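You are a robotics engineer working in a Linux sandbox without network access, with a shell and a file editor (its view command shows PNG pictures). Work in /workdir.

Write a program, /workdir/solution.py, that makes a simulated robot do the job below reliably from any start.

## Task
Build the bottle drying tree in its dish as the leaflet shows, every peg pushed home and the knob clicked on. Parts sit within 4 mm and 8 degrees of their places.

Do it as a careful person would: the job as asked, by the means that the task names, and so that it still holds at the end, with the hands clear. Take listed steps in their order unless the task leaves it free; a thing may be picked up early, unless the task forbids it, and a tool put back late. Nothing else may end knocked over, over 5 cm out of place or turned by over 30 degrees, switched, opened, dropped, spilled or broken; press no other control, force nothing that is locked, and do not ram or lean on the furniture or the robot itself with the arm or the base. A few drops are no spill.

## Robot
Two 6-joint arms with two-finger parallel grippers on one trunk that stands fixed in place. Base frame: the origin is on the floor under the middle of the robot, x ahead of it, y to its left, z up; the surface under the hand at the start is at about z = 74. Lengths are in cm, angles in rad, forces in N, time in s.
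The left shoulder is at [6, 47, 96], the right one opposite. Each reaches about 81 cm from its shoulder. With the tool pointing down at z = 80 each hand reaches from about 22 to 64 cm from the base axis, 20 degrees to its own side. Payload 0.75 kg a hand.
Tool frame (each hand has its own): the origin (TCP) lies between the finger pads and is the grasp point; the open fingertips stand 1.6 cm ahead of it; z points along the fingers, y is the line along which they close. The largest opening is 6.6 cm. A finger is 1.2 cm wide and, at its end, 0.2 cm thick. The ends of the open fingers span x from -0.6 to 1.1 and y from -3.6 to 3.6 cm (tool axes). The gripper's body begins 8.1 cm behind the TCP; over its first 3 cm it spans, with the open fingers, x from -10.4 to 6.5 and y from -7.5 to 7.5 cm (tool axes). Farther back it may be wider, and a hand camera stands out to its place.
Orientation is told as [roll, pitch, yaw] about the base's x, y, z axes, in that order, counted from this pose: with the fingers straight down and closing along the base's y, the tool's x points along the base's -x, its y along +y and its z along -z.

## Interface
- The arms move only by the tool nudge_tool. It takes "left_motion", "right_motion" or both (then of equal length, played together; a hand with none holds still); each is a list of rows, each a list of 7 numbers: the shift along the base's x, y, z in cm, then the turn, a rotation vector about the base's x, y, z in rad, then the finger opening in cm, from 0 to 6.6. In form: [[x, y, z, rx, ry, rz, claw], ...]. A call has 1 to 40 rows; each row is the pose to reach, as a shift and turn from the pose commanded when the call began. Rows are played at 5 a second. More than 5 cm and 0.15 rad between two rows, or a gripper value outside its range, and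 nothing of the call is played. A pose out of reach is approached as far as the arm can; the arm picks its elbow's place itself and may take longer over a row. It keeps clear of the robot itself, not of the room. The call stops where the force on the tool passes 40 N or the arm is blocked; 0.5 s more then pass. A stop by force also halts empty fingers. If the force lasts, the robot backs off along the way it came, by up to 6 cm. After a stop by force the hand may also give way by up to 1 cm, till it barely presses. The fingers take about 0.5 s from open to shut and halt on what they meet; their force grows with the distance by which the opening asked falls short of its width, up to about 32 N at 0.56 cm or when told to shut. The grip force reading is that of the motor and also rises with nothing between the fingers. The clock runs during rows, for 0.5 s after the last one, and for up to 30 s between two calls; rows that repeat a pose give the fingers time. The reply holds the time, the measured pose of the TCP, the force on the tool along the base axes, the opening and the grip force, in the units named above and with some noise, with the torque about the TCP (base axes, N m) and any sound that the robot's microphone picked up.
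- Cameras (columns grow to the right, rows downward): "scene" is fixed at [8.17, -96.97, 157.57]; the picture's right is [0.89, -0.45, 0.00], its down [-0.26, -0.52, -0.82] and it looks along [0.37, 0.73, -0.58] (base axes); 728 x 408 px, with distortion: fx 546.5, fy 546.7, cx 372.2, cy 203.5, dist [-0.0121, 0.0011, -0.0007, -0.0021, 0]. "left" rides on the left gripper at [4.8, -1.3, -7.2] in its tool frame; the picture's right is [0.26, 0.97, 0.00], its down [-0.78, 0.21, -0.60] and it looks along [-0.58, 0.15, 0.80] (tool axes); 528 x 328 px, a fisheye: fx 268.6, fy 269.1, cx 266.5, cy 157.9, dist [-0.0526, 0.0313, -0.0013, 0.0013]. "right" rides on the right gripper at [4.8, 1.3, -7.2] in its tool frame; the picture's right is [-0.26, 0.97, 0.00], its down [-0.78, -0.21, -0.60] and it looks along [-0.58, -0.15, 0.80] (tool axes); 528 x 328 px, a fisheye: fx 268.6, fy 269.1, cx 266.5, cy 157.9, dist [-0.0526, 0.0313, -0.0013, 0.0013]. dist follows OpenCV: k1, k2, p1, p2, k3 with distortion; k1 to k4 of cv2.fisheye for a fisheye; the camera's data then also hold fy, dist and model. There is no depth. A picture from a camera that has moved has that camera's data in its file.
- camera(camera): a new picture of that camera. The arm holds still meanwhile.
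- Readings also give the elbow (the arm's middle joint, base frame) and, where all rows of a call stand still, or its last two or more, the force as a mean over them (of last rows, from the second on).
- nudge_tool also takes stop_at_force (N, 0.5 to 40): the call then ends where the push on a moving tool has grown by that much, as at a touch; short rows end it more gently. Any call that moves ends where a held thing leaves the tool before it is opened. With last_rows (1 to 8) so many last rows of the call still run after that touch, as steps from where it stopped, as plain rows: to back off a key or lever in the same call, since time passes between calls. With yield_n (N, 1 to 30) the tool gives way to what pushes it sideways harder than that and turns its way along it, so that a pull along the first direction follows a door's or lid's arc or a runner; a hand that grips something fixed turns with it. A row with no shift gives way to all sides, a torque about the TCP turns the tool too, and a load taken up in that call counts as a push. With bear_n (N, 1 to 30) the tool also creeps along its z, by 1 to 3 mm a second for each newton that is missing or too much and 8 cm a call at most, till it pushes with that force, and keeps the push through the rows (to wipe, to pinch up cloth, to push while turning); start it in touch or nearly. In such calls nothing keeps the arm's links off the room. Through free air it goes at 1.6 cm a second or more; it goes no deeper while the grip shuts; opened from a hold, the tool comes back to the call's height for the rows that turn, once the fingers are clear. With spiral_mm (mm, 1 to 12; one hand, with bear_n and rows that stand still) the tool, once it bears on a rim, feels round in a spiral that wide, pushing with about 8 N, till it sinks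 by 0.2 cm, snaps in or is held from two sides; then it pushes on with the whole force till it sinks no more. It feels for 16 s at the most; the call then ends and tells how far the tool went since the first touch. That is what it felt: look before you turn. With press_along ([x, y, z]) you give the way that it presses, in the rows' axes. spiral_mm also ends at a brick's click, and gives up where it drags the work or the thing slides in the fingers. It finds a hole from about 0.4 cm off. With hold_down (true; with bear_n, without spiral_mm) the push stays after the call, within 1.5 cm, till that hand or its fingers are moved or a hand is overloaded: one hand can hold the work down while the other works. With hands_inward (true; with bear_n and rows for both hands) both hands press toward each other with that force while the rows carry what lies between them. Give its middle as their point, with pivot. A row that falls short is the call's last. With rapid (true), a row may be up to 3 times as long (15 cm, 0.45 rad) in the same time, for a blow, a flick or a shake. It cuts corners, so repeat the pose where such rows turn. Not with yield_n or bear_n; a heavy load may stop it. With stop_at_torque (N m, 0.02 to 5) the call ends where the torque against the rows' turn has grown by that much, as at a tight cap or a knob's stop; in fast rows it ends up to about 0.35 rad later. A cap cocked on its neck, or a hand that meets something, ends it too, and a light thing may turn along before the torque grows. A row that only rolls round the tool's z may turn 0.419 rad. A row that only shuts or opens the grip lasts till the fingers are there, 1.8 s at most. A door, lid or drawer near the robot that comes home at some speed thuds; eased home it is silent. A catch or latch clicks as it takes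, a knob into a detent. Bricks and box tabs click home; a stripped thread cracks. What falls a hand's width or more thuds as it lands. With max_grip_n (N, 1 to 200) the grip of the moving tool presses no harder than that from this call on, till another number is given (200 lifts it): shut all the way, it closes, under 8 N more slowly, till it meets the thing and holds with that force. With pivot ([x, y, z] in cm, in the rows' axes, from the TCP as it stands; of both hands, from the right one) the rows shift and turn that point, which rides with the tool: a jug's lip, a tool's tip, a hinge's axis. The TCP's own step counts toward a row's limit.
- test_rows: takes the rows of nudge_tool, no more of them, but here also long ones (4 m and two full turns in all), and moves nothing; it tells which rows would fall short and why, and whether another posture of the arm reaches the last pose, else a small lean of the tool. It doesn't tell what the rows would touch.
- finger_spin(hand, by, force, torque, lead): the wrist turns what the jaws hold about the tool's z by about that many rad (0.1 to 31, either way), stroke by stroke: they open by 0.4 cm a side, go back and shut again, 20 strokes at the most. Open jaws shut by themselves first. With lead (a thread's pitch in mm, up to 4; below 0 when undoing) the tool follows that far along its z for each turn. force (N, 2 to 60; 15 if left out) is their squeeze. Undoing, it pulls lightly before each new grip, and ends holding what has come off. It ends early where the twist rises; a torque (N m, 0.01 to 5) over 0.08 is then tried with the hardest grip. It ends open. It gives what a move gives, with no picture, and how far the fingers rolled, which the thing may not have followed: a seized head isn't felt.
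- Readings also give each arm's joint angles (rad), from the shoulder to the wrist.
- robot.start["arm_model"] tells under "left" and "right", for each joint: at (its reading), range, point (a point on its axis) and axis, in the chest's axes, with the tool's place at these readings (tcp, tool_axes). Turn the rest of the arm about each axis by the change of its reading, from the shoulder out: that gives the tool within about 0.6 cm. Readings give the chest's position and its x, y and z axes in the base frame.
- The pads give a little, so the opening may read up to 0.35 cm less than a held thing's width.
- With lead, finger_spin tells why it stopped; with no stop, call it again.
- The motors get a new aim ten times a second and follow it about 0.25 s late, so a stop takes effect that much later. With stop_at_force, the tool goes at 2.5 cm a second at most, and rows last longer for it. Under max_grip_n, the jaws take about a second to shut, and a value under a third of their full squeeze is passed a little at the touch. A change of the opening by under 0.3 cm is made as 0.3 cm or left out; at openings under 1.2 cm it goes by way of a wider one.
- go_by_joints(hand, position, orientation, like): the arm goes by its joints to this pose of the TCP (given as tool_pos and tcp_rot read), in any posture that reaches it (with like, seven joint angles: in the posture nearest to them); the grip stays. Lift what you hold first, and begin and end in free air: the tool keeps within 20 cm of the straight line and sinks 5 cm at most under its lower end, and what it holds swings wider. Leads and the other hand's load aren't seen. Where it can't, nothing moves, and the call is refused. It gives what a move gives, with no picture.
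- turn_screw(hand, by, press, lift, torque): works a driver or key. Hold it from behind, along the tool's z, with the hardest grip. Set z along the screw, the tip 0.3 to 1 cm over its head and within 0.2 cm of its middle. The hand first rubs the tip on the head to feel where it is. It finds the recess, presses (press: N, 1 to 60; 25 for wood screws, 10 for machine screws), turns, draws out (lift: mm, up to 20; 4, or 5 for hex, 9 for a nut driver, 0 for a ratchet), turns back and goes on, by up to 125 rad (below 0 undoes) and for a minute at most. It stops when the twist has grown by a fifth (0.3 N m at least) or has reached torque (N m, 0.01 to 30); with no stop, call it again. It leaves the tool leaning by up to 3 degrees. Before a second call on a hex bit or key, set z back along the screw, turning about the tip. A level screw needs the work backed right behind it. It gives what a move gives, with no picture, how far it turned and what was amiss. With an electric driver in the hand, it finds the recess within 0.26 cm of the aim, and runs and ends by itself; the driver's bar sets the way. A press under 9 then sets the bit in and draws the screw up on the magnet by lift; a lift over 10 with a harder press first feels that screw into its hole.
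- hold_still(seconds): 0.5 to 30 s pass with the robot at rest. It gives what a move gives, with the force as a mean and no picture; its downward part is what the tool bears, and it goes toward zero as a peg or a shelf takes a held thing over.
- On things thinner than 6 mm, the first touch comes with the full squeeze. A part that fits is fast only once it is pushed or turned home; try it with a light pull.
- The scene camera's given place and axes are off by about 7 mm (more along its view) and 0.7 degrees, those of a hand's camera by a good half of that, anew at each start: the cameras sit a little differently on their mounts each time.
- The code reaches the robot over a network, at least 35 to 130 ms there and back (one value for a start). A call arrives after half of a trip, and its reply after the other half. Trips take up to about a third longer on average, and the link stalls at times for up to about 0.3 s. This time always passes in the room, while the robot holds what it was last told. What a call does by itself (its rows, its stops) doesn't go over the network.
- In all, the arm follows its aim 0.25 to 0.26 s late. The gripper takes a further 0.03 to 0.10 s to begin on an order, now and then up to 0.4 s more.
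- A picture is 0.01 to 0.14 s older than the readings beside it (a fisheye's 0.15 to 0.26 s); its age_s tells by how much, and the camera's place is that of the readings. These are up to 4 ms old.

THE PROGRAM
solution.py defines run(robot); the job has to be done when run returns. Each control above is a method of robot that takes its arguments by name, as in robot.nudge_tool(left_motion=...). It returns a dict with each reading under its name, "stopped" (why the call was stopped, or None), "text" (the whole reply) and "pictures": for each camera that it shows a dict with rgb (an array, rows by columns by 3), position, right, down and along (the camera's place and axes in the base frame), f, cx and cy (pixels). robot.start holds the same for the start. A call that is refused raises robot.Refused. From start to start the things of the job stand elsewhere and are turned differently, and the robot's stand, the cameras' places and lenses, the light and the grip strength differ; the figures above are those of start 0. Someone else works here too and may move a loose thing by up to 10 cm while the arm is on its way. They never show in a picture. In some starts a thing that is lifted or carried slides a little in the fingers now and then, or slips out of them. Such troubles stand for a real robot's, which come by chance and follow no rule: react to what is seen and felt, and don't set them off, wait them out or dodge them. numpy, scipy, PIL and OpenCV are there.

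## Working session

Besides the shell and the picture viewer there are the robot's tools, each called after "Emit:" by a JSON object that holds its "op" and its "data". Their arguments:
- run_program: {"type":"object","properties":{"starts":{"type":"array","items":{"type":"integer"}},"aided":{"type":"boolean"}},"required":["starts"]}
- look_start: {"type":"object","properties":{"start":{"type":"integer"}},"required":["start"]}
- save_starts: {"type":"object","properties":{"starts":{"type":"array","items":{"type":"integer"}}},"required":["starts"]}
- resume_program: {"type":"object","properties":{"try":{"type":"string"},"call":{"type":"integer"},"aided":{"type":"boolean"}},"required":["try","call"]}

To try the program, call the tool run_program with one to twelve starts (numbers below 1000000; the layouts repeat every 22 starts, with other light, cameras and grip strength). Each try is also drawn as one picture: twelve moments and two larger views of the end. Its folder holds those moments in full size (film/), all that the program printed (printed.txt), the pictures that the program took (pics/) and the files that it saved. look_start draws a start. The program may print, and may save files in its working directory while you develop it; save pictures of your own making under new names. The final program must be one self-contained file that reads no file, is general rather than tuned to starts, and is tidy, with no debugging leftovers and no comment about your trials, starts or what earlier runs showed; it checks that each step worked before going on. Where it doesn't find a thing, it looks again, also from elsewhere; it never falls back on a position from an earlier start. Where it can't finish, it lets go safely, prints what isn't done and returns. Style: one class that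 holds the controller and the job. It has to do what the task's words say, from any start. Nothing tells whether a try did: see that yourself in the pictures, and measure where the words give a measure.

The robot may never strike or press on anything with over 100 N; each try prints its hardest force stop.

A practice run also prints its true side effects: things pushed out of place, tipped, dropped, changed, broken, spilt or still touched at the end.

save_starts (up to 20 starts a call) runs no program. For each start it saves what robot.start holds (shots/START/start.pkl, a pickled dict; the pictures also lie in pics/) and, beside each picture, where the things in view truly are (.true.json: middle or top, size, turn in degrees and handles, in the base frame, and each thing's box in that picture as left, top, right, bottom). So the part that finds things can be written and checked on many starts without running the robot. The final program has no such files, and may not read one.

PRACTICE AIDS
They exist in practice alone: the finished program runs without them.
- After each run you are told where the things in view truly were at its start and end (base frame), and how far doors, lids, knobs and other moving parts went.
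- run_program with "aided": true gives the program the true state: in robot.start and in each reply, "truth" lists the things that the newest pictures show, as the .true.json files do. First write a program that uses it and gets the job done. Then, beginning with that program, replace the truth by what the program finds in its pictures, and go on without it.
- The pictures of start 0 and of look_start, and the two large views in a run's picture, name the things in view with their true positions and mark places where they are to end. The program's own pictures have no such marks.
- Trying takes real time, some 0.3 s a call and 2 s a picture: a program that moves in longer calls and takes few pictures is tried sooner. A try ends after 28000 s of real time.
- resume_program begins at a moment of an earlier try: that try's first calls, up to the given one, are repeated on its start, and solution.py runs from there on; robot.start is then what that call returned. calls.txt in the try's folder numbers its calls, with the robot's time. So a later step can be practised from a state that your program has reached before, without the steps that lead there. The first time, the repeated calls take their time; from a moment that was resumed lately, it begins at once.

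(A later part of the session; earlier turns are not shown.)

```bash
cd /workdir && cat src/00_head.py src/10_arms.py
```

```text
"""Builds the bottle drying tree: three hubs with four pegs each, the cup and the knob.

Lengths are in cm, angles in rad and forces in N. Poses are 4 x 4 matrices in the base frame.
"""
from itertools import product
from types import SimpleNamespace as Record

import cv2
import numpy as np
from scipy.spatial.distance import cdist
from scipy.spatial.transform import Rotation

HANDS = ("left", "right")
UP = np.array([0.0, 0.0, 1.0])
FINGERS_DOWN = np.diag([-1.0, 1.0, -1.0])
QUARTER = np.pi / 2
STILL = np.eye(4)

# The arms.
JOINT_SIGN = {"left": -1.0, "right": 1.0}
UPPER_ARM = np.array([5.955, 0.0, 30.0])
FOREARM = 30.0
HAND_LENGTH = 19.97
JOINT_LOW = np.array([-3.0, -1.75, 0.5, -2.95, 0.16, -2.95])
JOINT_HIGH = np.array([3.0, 1.17, 3.0, 2.95, 2.12, 2.95])
DEAD_BAND = np.array([0.006, 0.012, 0.010, 0.002, 0.005, 0.006])
DITHER = DEAD_BAND * [1, 1, -1, 1, 1, 1]
TREMBLE = (1.3, 1.3, -1.2, -1.2, 1.0, 1.0, -0.8, -0.8, 0.0)
TRIM_GAIN = np.array([0.5, 0.5, 0.45, 0.3, 0.4, 0.3])
SAG = np.array([0.0, 4.2e-4, 2.8e-4, 1e-3, 0.0, 0.0])
STIFFNESS = np.array([7000, 26000, 22000, 3000, 7500, 2000])
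NO_PUSH = np.zeros(3)
OPEN = 6.6
PAD = np.array([0.3, 0.0, 0.8])

# The room that things take up, as balls (x, y, z, radius).
FINGER_BALLS = np.array([(0, 0.1, 1.3, 0.35), (0.75, 0.1, 1.3, 0.35), (-0.2, 0.3, 0.3, 0.45), (0.7, 0.3, 0.3, 0.45),
                         (-0.5, 0.7, -1, 0.7), (0.7, 0.7, -1, 0.7), (-0.8, 1.2, -2.4, 0.9), (0.8, 1.2, -2.4, 0.9),
                         (-0.8, 3, -4.3, 1.4), (0.8, 3, -4.3, 1.4), (-1, 1.4, -4.5, 1.3), (1, 1.4, -4.5, 1.3),
                         (0, 2.4, -6.8, 2.5)])
BODY_BALLS = np.array([(0, -4.5, -10.2, 3), (0, 4.5, -10.2, 3), (0, 0, -11.5, 4), (4.7, -1, -9, 2.3), (4.7, 1, -9, 2.3),
                       (-7.8, 0, -10.2, 3), (-4.5, 0, -12, 3.3), (0, 0, -16, 3.8)])
PLATFORM = np.array([18.2, 83.3])
LEAFLET_SLANT = 0.45

# The kit.
BOARD = 75.0
POST_HALF = 0.8
POST_HEIGHT = 1.62
DISH_SEAT = 2.6
HUB_SEAT = 5.38
CUP_SEAT = 3.5
SOCKET_SLANT = 0.715
SOCKET_MOUTH = np.array([3.21, 0.0, 3.42])
PEG_LENGTH = 8.2
PEG_COLLAR = 2.3
SOCKET_DEPTH = 1.9
HOLE_HALF = 0.85
STACK = ("dish", "hub", "hub", "hub", "cup", "knob")

# How each kind is handled: the height at which it is gripped, with which leans of the hand and which opening, the
# width that the grip then reads, and how far the hand backs off; the way that the part goes onto its seat, and
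# the pushes for that.
LEANS = (0.0, 0.17, 0.35, 0.5, 0.65, 0.8, 1.0)
KIT = {
    "dish": Record(count=1),
    "peg": Record(count=12, height=4.1, leans=LEANS[:4], opening=3.2, width=1.05, retreat=7.0,
                  way=2.0, pushes=range(3, 25, 3)),
    "hub": Record(count=3, height=6.65, leans=LEANS, opening=2.9, width=1.49, retreat=4.5,
                  way=1.6, pushes=(0, 2, 4)),
    "cup": Record(count=1, height=4.1, leans=LEANS, opening=2.6, width=0.85, retreat=4.5,
                  way=1.6, pushes=(0, 2, 4)),
    "knob": Record(count=1, height=2.3, leans=LEANS, opening=4.4, width=2.87, retreat=5.0,
                   way=1.3, pushes=range(3, 34, 3)),
    "holder": Record(count=12),
}
ENTERED = 0.24
FIRM = 0.7
HOME = 0.3
KEY_PLAY = 0.05
RISE = (0.0, 0.6, 1.0)
PAIR_HEADINGS = np.radians(np.arange(60, 121, 10))
PEG_SPINS = np.linspace(-1.2, 1.2, 7)
PLAY = {"hub": [0.006, 0.006, 0.035, 0.05, 0.05, 0.02], "cup": [0.006, 0.006, 0.001, 0.05, 0.05, 0.02],
        "peg": [0.015, 0.015, 0.001, 0.04, 0.04, 0.1], "knob": [0.015, 0.015, 0.001, 0.04, 0.04, 0.1]}
# The tries at a seat: how far aside each one aims, and the push under which the part has to enter.
FEELERS = (((0, 0), 6), ((0, 0), 6), ((0, 0), 9), ((0.22, 0), 9), ((-0.22, 0), 9), ((0, 0.22), 9), ((0, -0.22), 9),
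           ((0, 0), 15))


def unit(v):
    v = np.asarray(v, float)
    return v / np.linalg.norm(v)


def sideways(vector, direction):
    return np.linalg.norm(np.cross(vector, direction))


def turn(vector):
    return cv2.Rodrigues(np.asarray(vector, float))[0]


def turn_of(matrix):
    return Rotation.from_matrix(matrix).as_rotvec()


def about_y(angle):
    c, s = np.cos(angle), np.sin(angle)
    return np.array([[c, 0.0, s], [0.0, 1.0, 0.0], [-s, 0.0, c]])


def about_z(angle):
    c, s = np.cos(angle), np.sin(angle)
    return np.array([[c, -s, 0.0], [s, c, 0.0], [0.0, 0.0, 1.0]])


def pose(rotation=np.eye(3), place=(0.0, 0.0, 0.0)):
    frame = np.eye(4)
    frame[:3, :3], frame[:3, 3] = rotation, place
    return frame


def inverse(frame):
    return pose(frame[:3, :3].T, -frame[:3, :3].T @ frame[:3, 3])


def carry(frame, points):
    return np.asarray(points, float) @ frame[:3, :3].T + frame[:3, 3]


def shifted(frame, shift):
    return pose(frame[:3, :3], frame[:3, 3] + shift)


def nudged(frame, twist):
    """The frame turned about its own origin by twist[:3] and shifted by twist[3:]."""
    return pose(turn(twist[:3]) @ frame[:3, :3], frame[:3, 3] + twist[3:])


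def twist_between(start, end):
    return np.r_[turn_of(end[:3, :3] @ start[:3, :3].T), end[:3, 3] - start[:3, 3]]


def heading(frame):
    return np.arctan2(frame[1, 0], frame[0, 0])


def wrapped(angle, period=2 * np.pi):
    return (angle + period / 2) % period - period / 2


def hand_turn(yaw, lean=0.0):
    """Fingers down, then leant to point outwards along the heading yaw."""
    return about_z(yaw) @ about_y(-lean) @ FINGERS_DOWN


def raised(frame, height):
    """The frame shifted along its own z."""
    return shifted(frame, frame[:3, 2] * height)


def spun(frame, angle):
    """The frame turned about its own z."""
    return frame @ pose(about_z(angle))


def swing_about(frame, angle):
    """The motion that turns things about the plumb line through a frame's origin."""
    return pose(about_z(angle), frame[:3, 3] - about_z(angle) @ frame[:3, 3])


def hold_on(kind, lean):
    """The tool's pose in the frame of a part that it grips; a hub is gripped by the flats of its post."""
    yaw, ahead = (QUARTER / 2, 0.35 * lean) if kind == "hub" else (0.0, 0.0)
    return pose(hand_turn(yaw, lean), about_z(yaw) @ [ahead, 0, KIT[kind].height] - hand_turn(yaw, lean) @ PAD)


def lever(arm):
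    """The matrix that gives the twist at the end of a lever arm from that at its root."""
    return np.block([[np.eye(3), np.zeros((3, 3))], [np.cross(np.eye(3), arm).T, np.eye(3)]])


def both(rotation):
    """The matrix that turns both halves of a twist."""
    return np.kron(np.eye(2), rotation)


def fan(doubt, step):
    """Angles to either side that cover a doubt."""
    angles = np.arange(0, min(3 * doubt, 0.8) + 1e-6, step)
    return np.r_[-angles[:0:-1], angles]


def placed(frame, balls):
    return np.c_[carry(frame, balls[:, :3]), balls[:, 3]]


def gap_between(balls, others):
    return (cdist(balls[:, :3], others[:, :3]) - balls[:, 3:] - others[:, 3]).min(initial=np.inf)


def ring(count, radius, height, size):
    return [(radius * np.cos(a), radius * np.sin(a), height, size) for a in np.arange(count) * 2 * np.pi / count]


def lathe(profile, rings, outlines, frame=np.eye(4), dome=None):
    """A solid of revolution; rings and outlines number the corners and sides that show as edges.

    A dome on its top is given by its radius, its rise, its middle's height and the latitude at which it begins.
    """
    if dome:
        radius, rise, height, first = dome
        profile = profile + [(radius * np.cos(a), height + rise * np.sin(a)) for a in np.linspace(first, QUARTER, 20)]
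    profile = np.array(profile, float)
    low = profile[:, 1].min() - 0.1
    polygon = np.vstack([profile, profile[::-1] * [-1, 1]])
    cells = np.round((polygon + [0.2, -low]) * 50).astype(np.int32)
    section = np.zeros((cells[:, 1].max() + 5, cells[:, 0].max() + 5), np.uint8)
    cv2.fillPoly(section, [cells], 1)
    section = cv2.erode(section, np.ones((3, 3), np.uint8))[:, 10:] > 0
    return Record(round=True, profile=profile, rings=rings, outlines=outlines, frame=frame, dome=dome,
                  low=low, section=section)


def square_post(height, yaw):
    return Record(round=False, frame=pose(about_z(yaw), UP * height))


def contains(solid, points):
    x, y, z = np.moveaxis(carry(inverse(solid.frame), points), -1, 0)
    if solid.round:
        rows, columns = solid.section.shape
        return solid.section[np.clip(((z - solid.low) * 50 + 0.5).astype(int), 0, rows - 1),
                             np.minimum((np.hypot(x, y) * 50 + 0.5).astype(int), columns - 1)]
    side = np.maximum(abs(x), abs(y))
    return ((side < POST_HALF - 0.02) & (z > -0.1) & (z < POST_HEIGHT - 0.02)
            & (side + z < POST_HALF + POST_HEIGHT - 0.18))


def edges(solid, eye, step):
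    """Points on the creases of a solid and on its outline from the eye, with their tangents."""
    eye = carry(inverse(solid.frame), eye)
    points, tangents = [], []

    def line(a, b, tangent):
        count = max(1, int(np.linalg.norm(b - a) / step))
        points.append(a + (np.arange(count)[:, None] + 0.5) / count * (b - a))
        tangents.append(np.tile(tangent, (count, 1)))

    if solid.round:
        for r, z in solid.profile[list(solid.rings)]:
            a = np.linspace(0, 2 * np.pi, int(np.clip(2 * np.pi * r / step, 10, 140)), endpoint=False)
            points.append(np.c_[r * np.cos(a), r * np.sin(a), np.full(len(a), z)])
            tangents.append(np.c_[-np.sin(a), np.cos(a), np.zeros(len(a))])
        for k in solid.outlines:
            (r0, z0), (r1, z1) = solid.profile[k:k + 2]
            out, up = unit([z1 - z0, r0 - r1])
            cosine = (out * r0 + up * (z0 - eye[2])) / (out * np.hypot(*eye[:2]) + 1e-9)
            if abs(cosine) < 0.97:
                for side in (-1, 1):
                    spin = about_z(np.arctan2(eye[1], eye[0]) + side * np.arccos(cosine))
                    line(spin @ [r0, 0, z0], spin @ [r1, 0, z1], spin @ [-up, 0, out])
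        if solid.dome:
            radius, rise, height, first = solid.dome
            scale = np.array([radius, radius, rise])
            sight = (eye - height * UP) / scale
            a = np.linspace(0, 2 * np.pi, int(2 * np.pi * radius / step), endpoint=False)
            spokes = np.c_[np.cos(a), np.sin(a)] @ np.linalg.svd(sight[None])[2][1:]
            rim = sight / (sight @ sight) + spokes * np.sqrt(max(1 - 1 / (sight @ sight), 0))
            points.append((rim * scale + height * UP)[rim[:, 2] > np.sin(first)])
            tangents.append(np.cross(unit(sight), spokes)[rim[:, 2] > np.sin(first)] * scale / radius)
    else:
        h, top, neck = POST_HALF, POST_HALF - 0.15, POST_HEIGHT - 0.15
        for k in range(4):
            spin = about_z(k * QUARTER)
            for a, b in (([h, -h, 0], [h, h, 0]), ([h, h, 0], [h, h, neck]),
                         ([h, -h, neck], [h, h, neck]),
                         ([top, -top, POST_HEIGHT], [top, top, POST_HEIGHT])):
                line(spin @ a, spin @ b, unit(spin @ b - spin @ a))
    if not points:
        return np.zeros((0, 3)), np.zeros((0, 3))
    return carry(solid.frame, np.vstack(points)), np.vstack(tangents) @ solid.frame[:3, :3].T


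def hole_edges(_):
    """Points round the square hole in a cup's underside, with their tangents."""
    side = np.c_[np.full(12, HOLE_HALF), np.linspace(-0.7, 0.7, 12), np.zeros(12)]
    spins = [about_z(k * QUARTER) for k in range(4)]
    return np.vstack([side @ spin.T for spin in spins]), np.repeat([spin[:, 1] for spin in spins], 12, axis=0)


def socket_frame(k):
    """The mouth of a hub's socket in the hub's frame, z pointing out of it."""
    return pose(about_z(k * QUARTER)) @ pose(about_y(SOCKET_SLANT), SOCKET_MOUTH)


SHAPES = {
    "dish": [lathe([(0, 0), (8.6, 0), (9.48, 2.31), (8.96, 2.31), (8.05, 0.79), (3.0, 0.79), (2.03, DISH_SEAT),
                    (0, DISH_SEAT)], (2, 3, 4, 5, 6), (1, 5)), square_post(DISH_SEAT, 0.0)],
    "hub": [lathe([(0, 0), (1.7, 0), (1.7, HUB_SEAT - 0.03), (0, HUB_SEAT - 0.03)], (1, 2), (1,)),
            square_post(HUB_SEAT, QUARTER / 2)]
           + [lathe([(0, -3), (0.92, -3), (0.92, 0), (0.61, 0), (0.61, -2), (0, -2)], (2, 3), (1,),
                    socket_frame(k)) for k in range(4)],
    "peg": [lathe([(0, 0), (0.56, 0), (0.56, PEG_COLLAR), (0.875, PEG_COLLAR), (0.875, 2.6), (0.6, 2.6)],
                  (1, 3, 4), (1, 5), dome=(0.6, 0.6, PEG_LENGTH - 0.6, 0))],
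    "holder": [lathe([(0.7, 0), (1.07, 0), (1.07, 1.55), (0.7, 1.55), (0.7, 0)], (1, 2), (1,))],
    "cup": [lathe([(0, 0), (1.7, 0), (1.7, 1.9), (2.7, 2.0), (2.98, 3.78), (2.72, 3.78), (2.48, 2.22), (0.49, 2.22),
                   (0.49, 4.7), (0.4, 4.8), (0, 4.8)], (1, 4, 5, 6, 7, 9), (1, 3, 7))],
    "knob": [lathe([(0, 0), (0.99, 0), (0.99, 1.37)], (1,), (1,), dome=(1.5, 1.255, 2.31, -0.85))],
}

BALLS = {
    "dish": np.array(ring(32, 8.6, 1.4, 1.1) + [(0, 0, 1.2, 2.4), (0, 0, 3.3, 1.1)]),
    "hub": np.array(ring(4, 2.8, 2.95, 1.15) + [(0, 0, 1.5, 1.8), (0, 0, 3.8, 1.8), (0, 0, 6.1, 1.1)]),
    "peg": np.array([(0, 0, z, 0.65) for z in np.linspace(0.6, 7.6, 9)] + [(0, 0, 2.45, 0.85)]),
    "holder": np.array([(0, 0, 0.8, 1.25)]),
    "cup": np.array(ring(10, 2.2, 3.0, 0.9) + [(0, 0, 1.4, 1.8), (0, 0, 4.2, 0.65)]),
    "knob": np.array([(0, 0, 0.9, 1.1), (0, 0, 2.2, 1.5)]),
}

# Seeing.
WOBBLE = 0.002
GAMMA = 2.2
GAZE = unit([-0.25, 0.0, 1.0])
SIGHT_STEPS = np.r_[0.08, 0.16, 0.26, np.arange(0.4, 4, 0.14), np.arange(4, 19, 0.3)]
BOUNDS = {"dish": (1.5, 9.5), "hub": (3.5, 4.2), "peg": (4.1, 4.3), "holder": (0.8, 1.4), "cup": (2.6, 3.4),
          "knob": (1.9, 2.2)}
FOOTPRINT = {"dish": 9.4, "hub": 3.2, "peg": 1.1, "holder": 1.1, "cup": 2.6, "knob": 1.4}
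CIRCUIT = ((0.0, 0.2, 21), (0.8, 0.4, 16), (-0.6, 0.5, 14), (0.2, 0.0, 12))
DISH_GUESSES = ((46, 0), (38, 8), (38, -8), (54, 8), (54, -8))
BOARD_SPOTS = ((45, -30), (45, 30), (30, -14), (30, 14), (54, -16), (54, 16), (28, 0), (32, -34), (32, 34),
               (56, -36), (56, 36), (42, -14), (42, 14), (60, 0), (22, -20), (22, 20), (44, -44), (44, 44))
SHOW_PLACES = np.array(list(product((30, 37), (-8, 0, 8), (104, 110))), float)


class Trouble(Exception):
    """A step that did not work."""


class TreeBuilder:
    """Controls both arms, keeps track of the parts, and does the job."""

    def __init__(self, robot):
        self.robot = robot
        self.reading = robot.start
        self.clicked = False
        self.arms = {hand: self.new_arm(hand, 21 * k) for k, hand in enumerate(HANDS)}
        kinds = [kind for kind, entry in KIT.items() for _ in range(entry.count)]
        self.parts = [self.new_part(kind, 42 + 6 * k) for k, kind in enumerate(kinds)]
        self.dish = self.parts[0]
        self.built = []
        self.site = None
        spread = np.r_[0.012, 0.015, 0.02, 0.035, 0.035, 0.035, [WOBBLE] * 6, [0.006] * 3, [0.4] * 3, 0.3, 0.3, 0.5]
        self.doubt = np.diag(np.r_[spread, spread, np.zeros(6 * len(kinds))] ** 2)

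    def new_arm(self, hand, slot):
        """errors: joint offsets, their passing wobble, the camera's turn and shift, the base's shift."""
        start = self.robot.start
        shoulder = np.add(start["chest position"], start["arm_model"][hand]["point"][1])
        tool = self.read_pose(hand)
        return Record(name=hand, slot=slot, shoulder=shoulder, sign=JOINT_SIGN[hand], aim=tool,
                      mount=inverse(tool) @ self.given_camera(start["pictures"][hand]), errors=np.zeros(21),
                      seen_at=None, pads_seen=[], knows_fingers=False, calibrated=False, trim=np.zeros(6),
                      opening=OPEN, load=None, way_out=None)

    @staticmethod
    def new_part(kind, slot):
        """state: missing, glimpsed (from one place), loose, held or built."""
        return Record(slot=slot, kind=kind, state="missing", frame=np.eye(4), seen_from=None, misses=0, sought=False,
                      rack=kind == "peg", keyed=kind == "hub", parent=None, seat=None, proud=0.0, pressings=0)

    def other(self, arm):
        return self.arms["left" if arm.name == "right" else "right"]

    # ---------------------------------------------------------------- kinematics

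    @staticmethod
    def chain(arm, q):
        """The tool's pose, and each joint's axis and a point on it."""
        waist = about_z(arm.sign * q[0])
        upper = waist @ about_y(q[1])
        fore = upper @ about_y(q[2])
        roll = fore @ about_z(arm.sign * q[3])
        hand = roll @ about_y(q[4])
        elbow = arm.shoulder + upper @ UPPER_ARM
        wrist = elbow + FOREARM * fore[:, 2]
        tool = pose(hand @ about_z(arm.sign * q[5]), wrist + HAND_LENGTH * hand[:, 2])
        axes = np.array([arm.sign * UP, waist[:, 1], waist[:, 1], arm.sign * fore[:, 2], roll[:, 1],
                         arm.sign * hand[:, 2]])
        return tool, axes, np.array([arm.shoulder, arm.shoulder, elbow, wrist, wrist, wrist])

    def jacobian(self, arm, q, point=None):
        """Turn and shift of a point of the tool for each joint's motion."""
        tool, axes, pivots = self.chain(arm, q)
        point = tool[:3, 3] if point is None else point
        return np.vstack([axes.T, np.cross(axes, point - pivots).T])

    @staticmethod
    def solve(arm, tool):
        """Joint angles for a pose, elbow up; a pose beyond reach gives the stretched arm."""
        wrist = tool[:3, 3] - HAND_LENGTH * tool[:3, 2] - arm.shoulder
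        upper, kink = np.linalg.norm(UPPER_ARM), np.arctan2(UPPER_ARM[0], UPPER_ARM[2])
        bend = np.arccos(np.clip((wrist @ wrist - upper ** 2 - FOREARM ** 2) / (2 * upper * FOREARM), -1, 1))
        waist = np.arctan2(wrist[1], wrist[0])
        lift = (np.arctan2(np.hypot(*wrist[:2]), wrist[2]) - kink
                - np.arctan2(FOREARM * np.sin(bend), upper + FOREARM * np.cos(bend)))
        rest = (about_z(waist) @ about_y(lift + bend + kink)).T @ tool[:3, :3]
        return np.array([arm.sign * waist, lift, bend + kink, arm.sign * np.arctan2(rest[1, 2], rest[0, 2]),
                         np.arccos(np.clip(rest[2, 2], -1, 1)), arm.sign * np.arctan2(rest[2, 1], -rest[2, 0])])

    def joints_for(self, arm, tool):
        """The joint readings at which the tool truly has this pose."""
        return self.solve(arm, shifted(tool, -arm.errors[18:])) - arm.errors[:6] - arm.errors[6:12]

    def true_tool(self, arm, q):
        return shifted(self.chain(arm, q + arm.errors[:6] + arm.errors[6:12])[0], arm.errors[18:])

    def read_pose(self, hand):
        angles = Rotation.from_euler("xyz", self.reading[hand + "_tcp_rot"]).as_matrix()
        return pose(angles @ FINGERS_DOWN, self.reading[hand + "_tool_pos"])

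    def joints(self, arm):
        return self.solve(arm, self.read_pose(arm.name))

    def tool(self, arm):
        return self.true_tool(arm, self.joints(arm))

    def width(self, arm):
        return self.reading[arm.name + "_width"]

    # ---------------------------------------------------------------- motion

    def note(self, reply):
        """Keeps the newest readings, and whether the knob was last heard to go on or to come off."""
        self.reading, heard = reply, str(reply.get("heard"))
        self.clicked = (self.clicked or "snap" in heard or "click" in heard) and "pop" not in heard

    def play(self, paths, **options):
        """Plays joint aims, given for each hand's name, as rows. False if the call was cut short."""
        count = max(len(path) for path in paths.values())
        for first in range(0, count, 40):
            rows, aims = {}, {}
            for hand, path in paths.items():
                arm, rows[hand + "_motion"] = self.arms[hand], []
                for k in range(first, min(count, first + 40)):
                    aims[hand] = self.chain(arm, path[min(k, len(path) - 1)])[0]
                    twist = twist_between(arm.aim, aims[hand]).tolist()
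                    rows[hand + "_motion"].append(twist[3:] + twist[:3] + [float(arm.opening)])
            self.note(self.robot.nudge_tool(**rows, **options))
            for hand in paths:
                self.arms[hand].aim = aims[hand]
            if self.reading["stopped"] or "out of reach" in self.reading["text"]:
                for hand in paths:
                    self.take_aim(self.arms[hand])
                return False
        return True

    def take_aim(self, arm):
        """Makes the commanded pose known by sending the arm to where it is."""
        q = self.joints(arm)
        arm.aim = self.chain(arm, self.aim_for(arm, q))[0]
        angles = Rotation.from_matrix(arm.aim[:3, :3] @ FINGERS_DOWN).as_euler("xyz")
        try:
            self.note(self.robot.go_by_joints(hand=arm.name, position=arm.aim[:3, 3].tolist(),
                                              orientation=angles.tolist(), like=np.insert(q, 2, 0).tolist()))
        except self.robot.Refused:
            arm.aim = self.read_pose(arm.name)

    def aimed(self, arm):
        return self.solve(arm, arm.aim)

    def between(self, arm, start, end, pace):
        """Joint aims from start to end, the start left out, with rows of at most pace cm."""
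        count = int(abs(end - start).max() / 0.15) + 1
        while True:
            path = [start + (end - start) * k / count for k in range(count + 1)]
            tools = [self.chain(arm, q)[0] for q in path]
            twists = np.array([twist_between(a, b) for a, b in zip(tools, tools[1:])])
            excess = max(np.linalg.norm(twists[:, :3], axis=1).max() * 28,
                         np.linalg.norm(twists[:, 3:], axis=1).max()) / pace
            if excess <= 1:
                return path[1:]
            count = max(count + 1, int(count * excess))

    def perform(self, paths):
        """Plays joint aims and checks that the arms got through with what they hold."""
        complete = self.play(paths)
        for arm in self.arms.values():
            if arm.load and self.width(arm) < KIT[arm.load.part.kind].width / 2:
                self.lose(arm)
                raise Trouble("a part slipped out of the fingers")
        if not complete:
            raise Trouble("an arm was stopped on its way")

    def through(self, aims, pace=3.5):
        """Moves through joint aims, given for each hand's name."""
        paths = {}
        for hand, stations in aims.items():
            path = [self.aimed(self.arms[hand])]
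            for q in stations:
                path += self.between(self.arms[hand], path[-1], q, pace)
            paths[hand] = path[1:] + path[-1:]
        self.perform(paths)

    def aim_for(self, arm, q, push=NO_PUSH):
        """The aim that holds the soft joints at q against their weight, with the tool pushing by a force."""
        tool, axes, pivots = self.chain(arm, q)
        weight = np.cross(axes, (tool[:3, 3] + pivots[3]) / 2 - pivots)[:, 2]
        return q + SAG * weight + arm.trim + np.cross(axes, tool[:3, 3] - pivots) @ push / STIFFNESS

    def leading(self, arm, tools):
        """Aims for closely spaced true poses; each joint's aim leads it by its friction."""
        q, aims = self.joints(arm), []
        stations = [self.joints_for(arm, tool) for tool in tools]
        ways = np.clip((self.aimed(arm) - self.aim_for(arm, q)) / DEAD_BAND, -1, 1)
        for previous, q in zip([q] + stations, stations):
            ways = np.clip(ways + (q - previous) / 0.004, -1, 1)
            aims.append(self.aim_for(arm, q) + DEAD_BAND * ways)
        return aims

    def slide(self, goals, step=1.0):
        """Moves tools along straight lines; goals are pairs of an arm and a true pose."""
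        aims = {}
        for arm, goal in goals:
            start = self.tool(arm)
            twist = twist_between(start, goal)
            count = int(max(np.linalg.norm(twist[3:]), 25 * np.linalg.norm(twist[:3])) / step) + 1
            aims[arm.name] = self.leading(arm, [nudged(start, twist * k / count) for k in range(1, count + 1)])
        self.through(aims)

    def shake(self, moves, sizes=TREMBLE):
        """Makes short moves (arm, true pose, push) with the aims trembling, which frees the joints of friction."""
        shares = np.minimum(np.arange(1, len(sizes) + 1) / (0.6 * len(sizes)), 1)
        paths = {}
        for arm, goal, push in moves:
            start, end = self.aimed(arm), self.aim_for(arm, self.joints_for(arm, goal), push)
            paths[arm.name] = [start + (end - start) * share + DITHER * size for share, size in zip(shares, sizes)]
        self.perform(paths)

    def inch(self, goals):
        """Makes a short step in free air, and trims the aims so that the next step like it is more exact."""
        self.shake([(arm, goal, NO_PUSH) for arm, goal in goals])
        for arm, goal in goals:
            arm.trim = np.clip(arm.trim + TRIM_GAIN * (self.joints_for(arm, goal) - self.joints(arm)), -0.03, 0.03)

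    def relax(self, arms):
        """Ends a push without pulling."""
        self.shake([(arm, self.tool(arm), NO_PUSH) for arm in arms], np.zeros(6))

    def grip(self, arms, opening):
        for arm in arms:
            arm.opening = opening
        self.play({arm.name: [self.aimed(arm)] * 2 for arm in arms})
```

```bash
cd /workdir && cat src/15_room.py src/25_survey.py
```

```text
    # ---------------------------------------------------------------- room

    def those(self, kind=None, *states):
        return [part for part in self.parts if kind in (None, part.kind) and part.state in states]

    def unfound(self):
        return [part for part in self.those(None, "missing", "glimpsed") if part.kind != "holder"]

    def in_hand(self, arm):
        """The held part's pose in the tool's frame."""
        return self.true_mount(arm) @ arm.load.frame

    def place_of(self, part):
        for arm in self.arms.values():
            if arm.load and arm.load.part is part:
                return self.tool(arm) @ self.in_hand(arm)
        return part.frame

    def obstacles(self, skip=(), motion=STILL):
        """The balls of all standing parts, after a motion of the tree."""
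        balls = [np.zeros((0, 4))]
        for part in self.those(None, "glimpsed", "loose", "built"):
            frame = motion @ part.frame if part.state == "built" or part is self.dish else part.frame
            if part not in skip:
                balls += [placed(frame, BALLS[kind]) for kind in [part.kind] + ["holder"] * part.rack]
        return np.vstack(balls)

    def arm_balls(self, arm, q, opening, laden=False):
        tool, _, pivots = self.chain(arm, q + arm.errors[:6])
        finger = FINGER_BALLS + [0, opening / 2, 0, 0]
        balls = [finger, finger * [1, -1, 1, 1], BODY_BALLS]
        if laden and arm.load:
            balls.append(placed(self.in_hand(arm), BALLS[arm.load.part.kind]))
        forearm = np.c_[np.linspace(pivots[3], pivots[2], 6), np.full(6, 3.8)]
        return np.vstack([placed(tool, np.vstack(balls)), forearm]) + [*arm.errors[18:], 0]

    def clearance(self, balls, obstacles, floor=BOARD):
        """The least distance of balls from the obstacles, the floor, the leaflet and the robot's platform."""
        x, _, z, radius = balls.T
        leaflet = (self.leaflet_foot() - x) * np.cos(LEAFLET_SLANT) + (z - BOARD) * np.sin(LEAFLET_SLANT)
        beyond = balls[:, [0, 2]] - PLATFORM
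        platform = np.linalg.norm(np.maximum(beyond, 0), axis=1) + np.minimum(beyond.max(1), 0)
        return min(gap_between(balls, obstacles), (np.min([z - floor, leaflet, platform], 0) - radius).min())

    @staticmethod
    def strain(q):
        """Grows as the joints near their limits or the arm its full stretch."""
        margin = np.minimum(q - JOINT_LOW, JOINT_HIGH - q)
        return np.inf if margin.min() < 0 else (np.maximum(1 - margin / 0.45, 0) ** 2).sum() * 2

    def effort(self, arm, tools, opening, obstacles, least=0.25, floor=BOARD):
        """How awkward and how cramped the worst of these poses is; infinite if one cannot be taken."""
        joints = [self.joints_for(arm, tool) for tool in tools]
        strain = max(map(self.strain, joints))
        if strain == np.inf:
            return np.inf
        balls = np.vstack([self.arm_balls(arm, q, opening) for q in joints])
        gap = self.clearance(balls, obstacles, floor)
        if balls[:, 0].min() < PLATFORM[0] + 8:
            as_read = Record(**{**vars(arm), "errors": np.zeros(21)})
            gap = min([gap] + [self.clearance(self.arm_balls(as_read, q, opening), obstacles[:0], 0) for q in joints])
        return np.inf if gap < least else strain + 2 * max(1 - (gap - least) / 1.5, 0) ** 2

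    def safe_floor(self):
        """Hands keep above the tallest part while there is one whose place is not known."""
        return BOARD + (PEG_LENGTH if self.unfound() else 0)

    def parking(self, arm):
        return pose(hand_turn(0.3 * arm.sign), (28, -35 * arm.sign, 100))

    def route(self, arm, goal):
        """Joint angles that lead clear of everything to a pose, or None."""
        other = self.other(arm)
        theirs = self.arm_balls(other, self.joints(other), self.width(other), True) + [0, 0, 0, 1]
        obstacles, floor = np.vstack([self.obstacles(), theirs]), self.safe_floor()
        opening = max(arm.opening, self.width(arm))

        def gap(q):
            return self.clearance(self.arm_balls(arm, q, opening, True), obstacles, floor)

        def moved(q, twist):
            return np.clip(self.joints_for(arm, nudged(self.true_tool(arm, q), twist)), JOINT_LOW, JOINT_HIGH)

        def lifted(q, height):
            inward = unit((arm.shoulder - self.true_tool(arm, q)[:3, 3]) * [1, 1, 0])
            return moved(q, np.r_[0, 0, 0, height * (UP + 0.3 * inward)])

        start, end = self.joints(arm), self.joints_for(arm, goal)
        ends = [(self.true_tool(arm, q)[:3, 3], gap(q) - 0.3) for q in (start, end)]

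        def free(q, margin):
            place = self.true_tool(arm, q)[:3, 3]
            return gap(q) > min([margin] + [least + margin / 12 * np.linalg.norm(place - point) for point, least in ends])

        def passable(stations, margin):
            return all(free(q, margin) for a, b in zip(stations, stations[1:]) for q in self.between(arm, a, b, 1.5))

        detours = [[]] + [[lifted((start + end) / 2, height)] for height in (5, 10)]
        detours += [[lifted(start, a), lifted(end, b)]
                    for a, b in ((4, 4), (10, 4), (4, 10), (10, 10), (16, 5), (5, 16), (18, 18))]
        for detour in detours:
            if passable([start, *detour, end], 1.8):
                return [*detour, end]
        chance, paths = np.random.default_rng(0), ([[start]], [[end]])
        for k in range(600):
            own, theirs, margin = paths[k % 2], paths[1 - k % 2], max(1.8 - k / 300, 0.6)
            path = own[chance.integers(len(own))]
            path = path + [moved(path[-1], chance.normal([0, 0, 0, -1, 0, 3], [0.12] * 3 + [3] * 3))]
            if passable(path[-2:], margin):
                own.append(path)
                rest = theirs[chance.integers(len(theirs))]
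                if passable([path[-1], rest[-1]], margin):
                    return (path + rest[::-1])[::1 - 2 * (k % 2)][1:]
        return None

    def travel(self, arm, goal):
        """Moves to a pose through free air; the other arm, if it is idle, makes room there and on the way."""
        other = self.other(arm)
        room = gap_between(self.arm_balls(arm, self.joints_for(arm, goal), OPEN, True),
                           self.arm_balls(other, self.joints(other), OPEN, True))
        if other.way_out is not None:
            stations = self.route(arm, goal) if room > 0 else None
        else:
            stations = self.route(arm, goal) if room > 9 else None
        if stations is None and other.way_out is None:
            aside = self.route(other, self.parking(other))
            if aside:
                self.through({other.name: [self.aim_for(other, q) for q in aside]})
                stations = self.route(arm, goal)
        if stations is None:
            raise Trouble("there is no free way for the arm")
        arm.trim *= np.exp(-abs(stations[-1] - self.joints(arm)).max())
        ways = np.clip((stations[-1] - [self.joints(arm), *stations][-2]) / 0.02, -1, 1)
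        aims = [self.aim_for(arm, q) for q in stations]
        self.through({arm.name: aims[:-1] + [aims[-1] + DEAD_BAND * ways] * 2})

    def bearing(self, arm, point):
        return np.arctan2(*(point - arm.shoulder)[1::-1])

    def vantage(self, arm, target, swing, lean, distance, avoid):
        """A pose near the wanted one from which the hand's camera sees a place, or None."""
        obstacles, floor, best = np.vstack([self.obstacles(), *avoid]), self.safe_floor(), (np.inf, None)
        changes = sorted((abs(a) + 1.5 * abs(b) + 1.2 * c, a, b, c) for a in (0, 0.3, -0.3, 0.7, -0.7, 1.3, -1.3)
                         for b in (0, 0.2, -0.2, 0.45, -0.45) for c in (0, 0.3, 0.7, 1.2))
        for cost, a, b, c in changes:
            if cost >= best[0]:
                break
            rotation = hand_turn(self.bearing(arm, target) + swing + a, min(lean + b, 1.15))
            tool = pose(rotation, target - rotation @ GAZE * distance * (1 + c))
            cost += 0.5 * self.effort(arm, [tool], OPEN, obstacles, 2.0, floor)
            if cost < best[0]:
                best = (cost, tool)
        return best[1]

    # ---------------------------------------------------------------- finding the parts

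    def watch(self, arm):
        """Takes a picture and updates all that it shows; the view's "found" lists the parts that it confirms."""
        view = self.look(arm)
        if not arm.knows_fingers and view.width > 5:
            arm.knows_fingers = self.find_fingers(view)
        view.found = [arm.load.part] if arm.load and self.track_load(view) else []
        eye = self.camera(view)[:3, 3]
        near = [(np.linalg.norm(part.frame[:3, 3] - eye), part) for part in self.those(None, "glimpsed", "loose", "built")]
        for distance, part in sorted(near, key=lambda entry: entry[0] / BOUNDS[entry[1].kind][1]):
            if part.kind == "holder" or distance > 30 + 2 * FOOTPRINT[part.kind] and part.state != "glimpsed":
                continue
            if self.track(view, part):
                view.found.append(part)
                if part.state == "glimpsed" and np.linalg.norm(eye - part.seen_from) > 4:
                    part.state, part.sought = "loose", False
                if part.state != "built" and not self.plausible(part.kind, part.frame[:3, 3], part):
                    part.state = "missing"
            elif part.misses >= 2 and part.state != "built":
                part.state = "missing"
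            elif part.misses >= 2 and part.kind == "hub":
                part.misses = 0
                self.loosen(self.dish, 0.3, 0.3)
        other = self.other(arm)
        if other.load and other.load.part.kind != "peg" and other.way_out is not None:
            self.track(view, other.load.part)
        self.discover(view)
        return view

    def leaflet_foot(self):
        """The leaflet stands behind the pegs' holders and the dish."""
        holders = sorted(part.frame[0, 3] for part in self.those(None, "loose") if part.rack or part.kind == "holder")
        return max([50.0, self.dish.frame[0, 3] + FOOTPRINT["dish"]] + [x + 8.5 for x in holders[-2:-1]])

    def plausible(self, kind, place, skip=None):
        """Whether a part could stand at a place: not in another of its kind, nor in the leaflet."""
        twin = any(np.linalg.norm(part.frame[:2, 3] - place[:2]) < FOOTPRINT[kind]
                   for part in self.those(kind, "glimpsed", "loose") if part is not skip)
        return not twin and (kind in ("dish", "peg") or place[0] < self.leaflet_foot() - 1)

    def vacant(self, kind, place, margin, skip=None):
        return all(np.linalg.norm(part.frame[:2, 3] - place[:2]) > FOOTPRINT[kind] + FOOTPRINT[part.kind] + margin
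                   for part in self.those(None, "glimpsed", "loose")
                   if part is not skip and (kind, part.kind) != ("peg", "holder"))

    def discover(self, view):
        """Looks for missing parts in a picture."""
        for kind in ("dish", "peg", "hub", "cup", "knob") if view.arm.calibrated else ("dish",):
            for place in self.spot(view, kind)[:10] if self.those(kind, "missing") else ():
                missing = self.those(kind, "missing")
                if missing and self.vacant(kind, place, -1.0) and self.plausible(kind, place):
                    self.try_place(view, min(missing, key=lambda part: np.linalg.norm(part.frame[:3, 3] - place)), place)

    def try_place(self, view, part, place):
        """Takes a missing part as glimpsed if its edges show near a place."""
        before = part.frame
        part.frame = pose(about_z(heading(before)), place)
        part.keyed = part.kind == "hub" or part is self.dish and bool(self.built)
        self.forget(part)
        fit = self.fit_part(view, part, 1.2 + FOOTPRINT[part.kind] / 4)
        if fit and fit.count >= 30 and fit.share > 0.62 and fit.surprise < 20:
            place = (self.camera(view) @ nudged(inverse(self.camera(view)) @ part.frame, fit.twist))[:3, 3]
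            if self.vacant(part.kind, place, -0.5):
                self.absorb(fit.slope, fit, fit.noise * 16)
                self.loosen(part, 0.1, 1.0)
                part.state, part.misses, part.seen_from = "glimpsed", 0, self.camera(view)[:3, 3]
                return
        part.frame = before
        self.loosen(part, 0, 0)

    def inspect(self, arm, target, swing=0.0, lean=0.3, distance=14.0, avoid=()):
        """Goes and looks at a place, keeping clear of some more balls. None if the arm cannot get to a vantage."""
        tool = self.vantage(arm, np.asarray(target, float), swing * arm.sign, lean, distance, avoid)
        if tool is None:
            return None
        if not arm.load:
            arm.opening = OPEN
        try:
            self.travel(arm, tool)
        except Trouble:
            return None
        return self.watch(arm)

    def expect(self, arms, parts):
        """Looks from where the arms are and makes sure that one of these parts is in its place."""
        root = self.dish if parts[0] in self.built else parts[0]
        for _ in range(2):
            if [part for arm in arms for part in self.watch(arm).found if part in parts]:
                return
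            self.loosen(root, 0.8, 0.3)
        root.state = "missing"
        raise Trouble(f"the {parts[0].kind} is not where it was")

    def calibrate(self, arm):
        """Learns an arm's errors by looking at the dish from several sides."""
        self.travel(self.other(arm), self.parking(self.other(arm)))
        sightings = 0
        for k, (swing, lean, distance) in enumerate(CIRCUIT * 3):
            target = DISH_GUESSES[k % len(DISH_GUESSES)] if self.dish.state == "missing" else self.dish.frame[:2, 3]
            view = self.inspect(arm, [*target, BOARD + 2], swing, lean, distance)
            sightings += bool(view and self.dish in view.found)
            arm.calibrated = sightings >= 2
            if sightings >= 3 and arm.knows_fingers:
                return
        raise Trouble("the dish is not to be seen")

    def nearest_arm(self, place):
        return min(self.arms.values(), key=lambda arm: np.linalg.norm(place[:2] - arm.shoulder[:2]) + 15 * bool(arm.load))

    def search(self):
        """Looks over the board, first where missing parts were last, until every part is found."""
        spots = [np.array([x, y, BOARD + 3]) for x, y in BOARD_SPOTS]
        for part in self.unfound():
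            part.sought = True
        for k in range(3 * len(spots)):
            glimpsed = self.those(None, "glimpsed")
            last = [part.frame[:3, 3] for part in self.unfound() if part.seen_from is not None]
            if glimpsed:
                target = glimpsed[0].frame[:3, 3] + 3 * UP
                glimpsed[0].misses += 1
            elif self.unfound() and spots:
                target = spots.pop(cdist(spots, last).min(1).argmin() if last else 0)
            else:
                return
            self.inspect(self.nearest_arm(target), target, (0, 0.5, -0.4)[k % 3], 0.3, 14 if glimpsed else 19)
            if glimpsed and glimpsed[0].state == "glimpsed" and glimpsed[0].misses >= 2:
                glimpsed[0].state = "missing"

    def wake(self):
        """Learns what the first pictures tell of the hands, and takes over the arms."""
        for arm in self.arms.values():
            view = self.new_view(arm, self.robot.start["pictures"][arm.name], self.width(arm))
            arm.knows_fingers = self.find_fingers(view)
            self.take_aim(arm)

    def key_dish(self):
        """Finds which way the dish's post faces; two views have to agree."""
        dish, earlier = self.dish, []
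        for swing in (0.0, 0.6, -0.5, 0.3, -0.9, 0.9):
            view = self.inspect(self.nearest_arm(dish.frame[:3, 3]), dish.frame[:3, 3] + 3 * UP, swing, 0.1, 8)
            if not view or dish not in view.found:
                continue
            spin = self.key_spin(view, inverse(self.camera(view)) @ dish.frame, self.outliner(view, dish, SHAPES["dish"][1:]))
            if spin is None:
                continue
            if any(abs(wrapped(spin - other, QUARTER)) < 0.1 for other in earlier):
                dish.frame, dish.keyed = spun(dish.frame, spin), True
                self.loosen(dish, 0, 0.06)
                self.track(view, dish)
                return
            earlier.append(spin)
        raise Trouble("the dish's post is not to be made out")

    def showings(self, arm):
        """Pairs of poses, best first, in which one hand shows the cup's underside to the other's camera."""
        other, obstacles, found = self.other(arm), self.obstacles(), []
        for place, yaw, lean in product(SHOW_PLACES, (1.0, 1.4), (1.2, 1.5)):
            rotation = hand_turn(yaw * arm.sign, lean)
            tool = pose(rotation, place - rotation @ self.in_hand(arm)[:3, 3])
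            cost = self.effort(arm, [tool], 0, obstacles, 4.5)
            if cost == np.inf:
                continue
            shown = np.vstack([obstacles, self.arm_balls(arm, self.joints_for(arm, tool), 1, True)])
            for its_yaw, its_lean in product((1.2, 1.6), (0.9, 1.2, 1.5)):
                rotation = hand_turn(its_yaw * other.sign, its_lean)
                eye = pose(rotation, place - rotation @ [-4, 0, 5])
                slant = np.arccos((eye @ other.mount)[:3, 2] @ (tool @ self.in_hand(arm))[:3, 2])
                found.append((cost + self.effort(other, [eye], OPEN, shown, 1.5) + 4 * slant ** 2, tool, eye))
        return [entry[1:] for entry in sorted(found, key=lambda entry: entry[0]) if entry[0] < np.inf]

    def key_cup(self, arm):
        """Finds which way the square hole under the held cup faces; two views have to agree."""
        other, cup, earlier = self.other(arm), arm.load.part, []
        other.opening = OPEN
        for tool, eye in self.showings(arm)[:5]:
            self.travel(arm, tool)
            self.watch(arm)
            arm.way_out = tool
            self.travel(other, eye)
            view = self.look(other)
            frame, outline = inverse(self.camera(view)) @ self.place_of(cup), self.outliner(view, cup)
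            spread = np.diag(np.repeat([0.03, 0.6], 3) ** 2)
            guess, _ = self.sweep(view, outline, frame, spread, np.zeros((1, 6)))
            fit = self.align(view, outline, frame, spread, (5, 3.5, 2.5, 2, 2), guess)
            spin = self.key_spin(view, nudged(frame, fit.twist), hole_edges) if fit and fit.share > 0.4 else None
            if spin is None:
                continue
            agreeing = [angle for angle in earlier if abs(wrapped(spin - angle, QUARTER)) < 0.15]
            if agreeing:
                spin -= wrapped(spin - agreeing[0], QUARTER) / 2
                arm.load.frame, arm.load.taken = spun(arm.load.frame, spin), spun(arm.load.taken, spin)
                cup.keyed = True
                self.travel(other, self.parking(other))
                return
            earlier.append(spin)
        raise Trouble("the hole under the cup is not to be made out")
```

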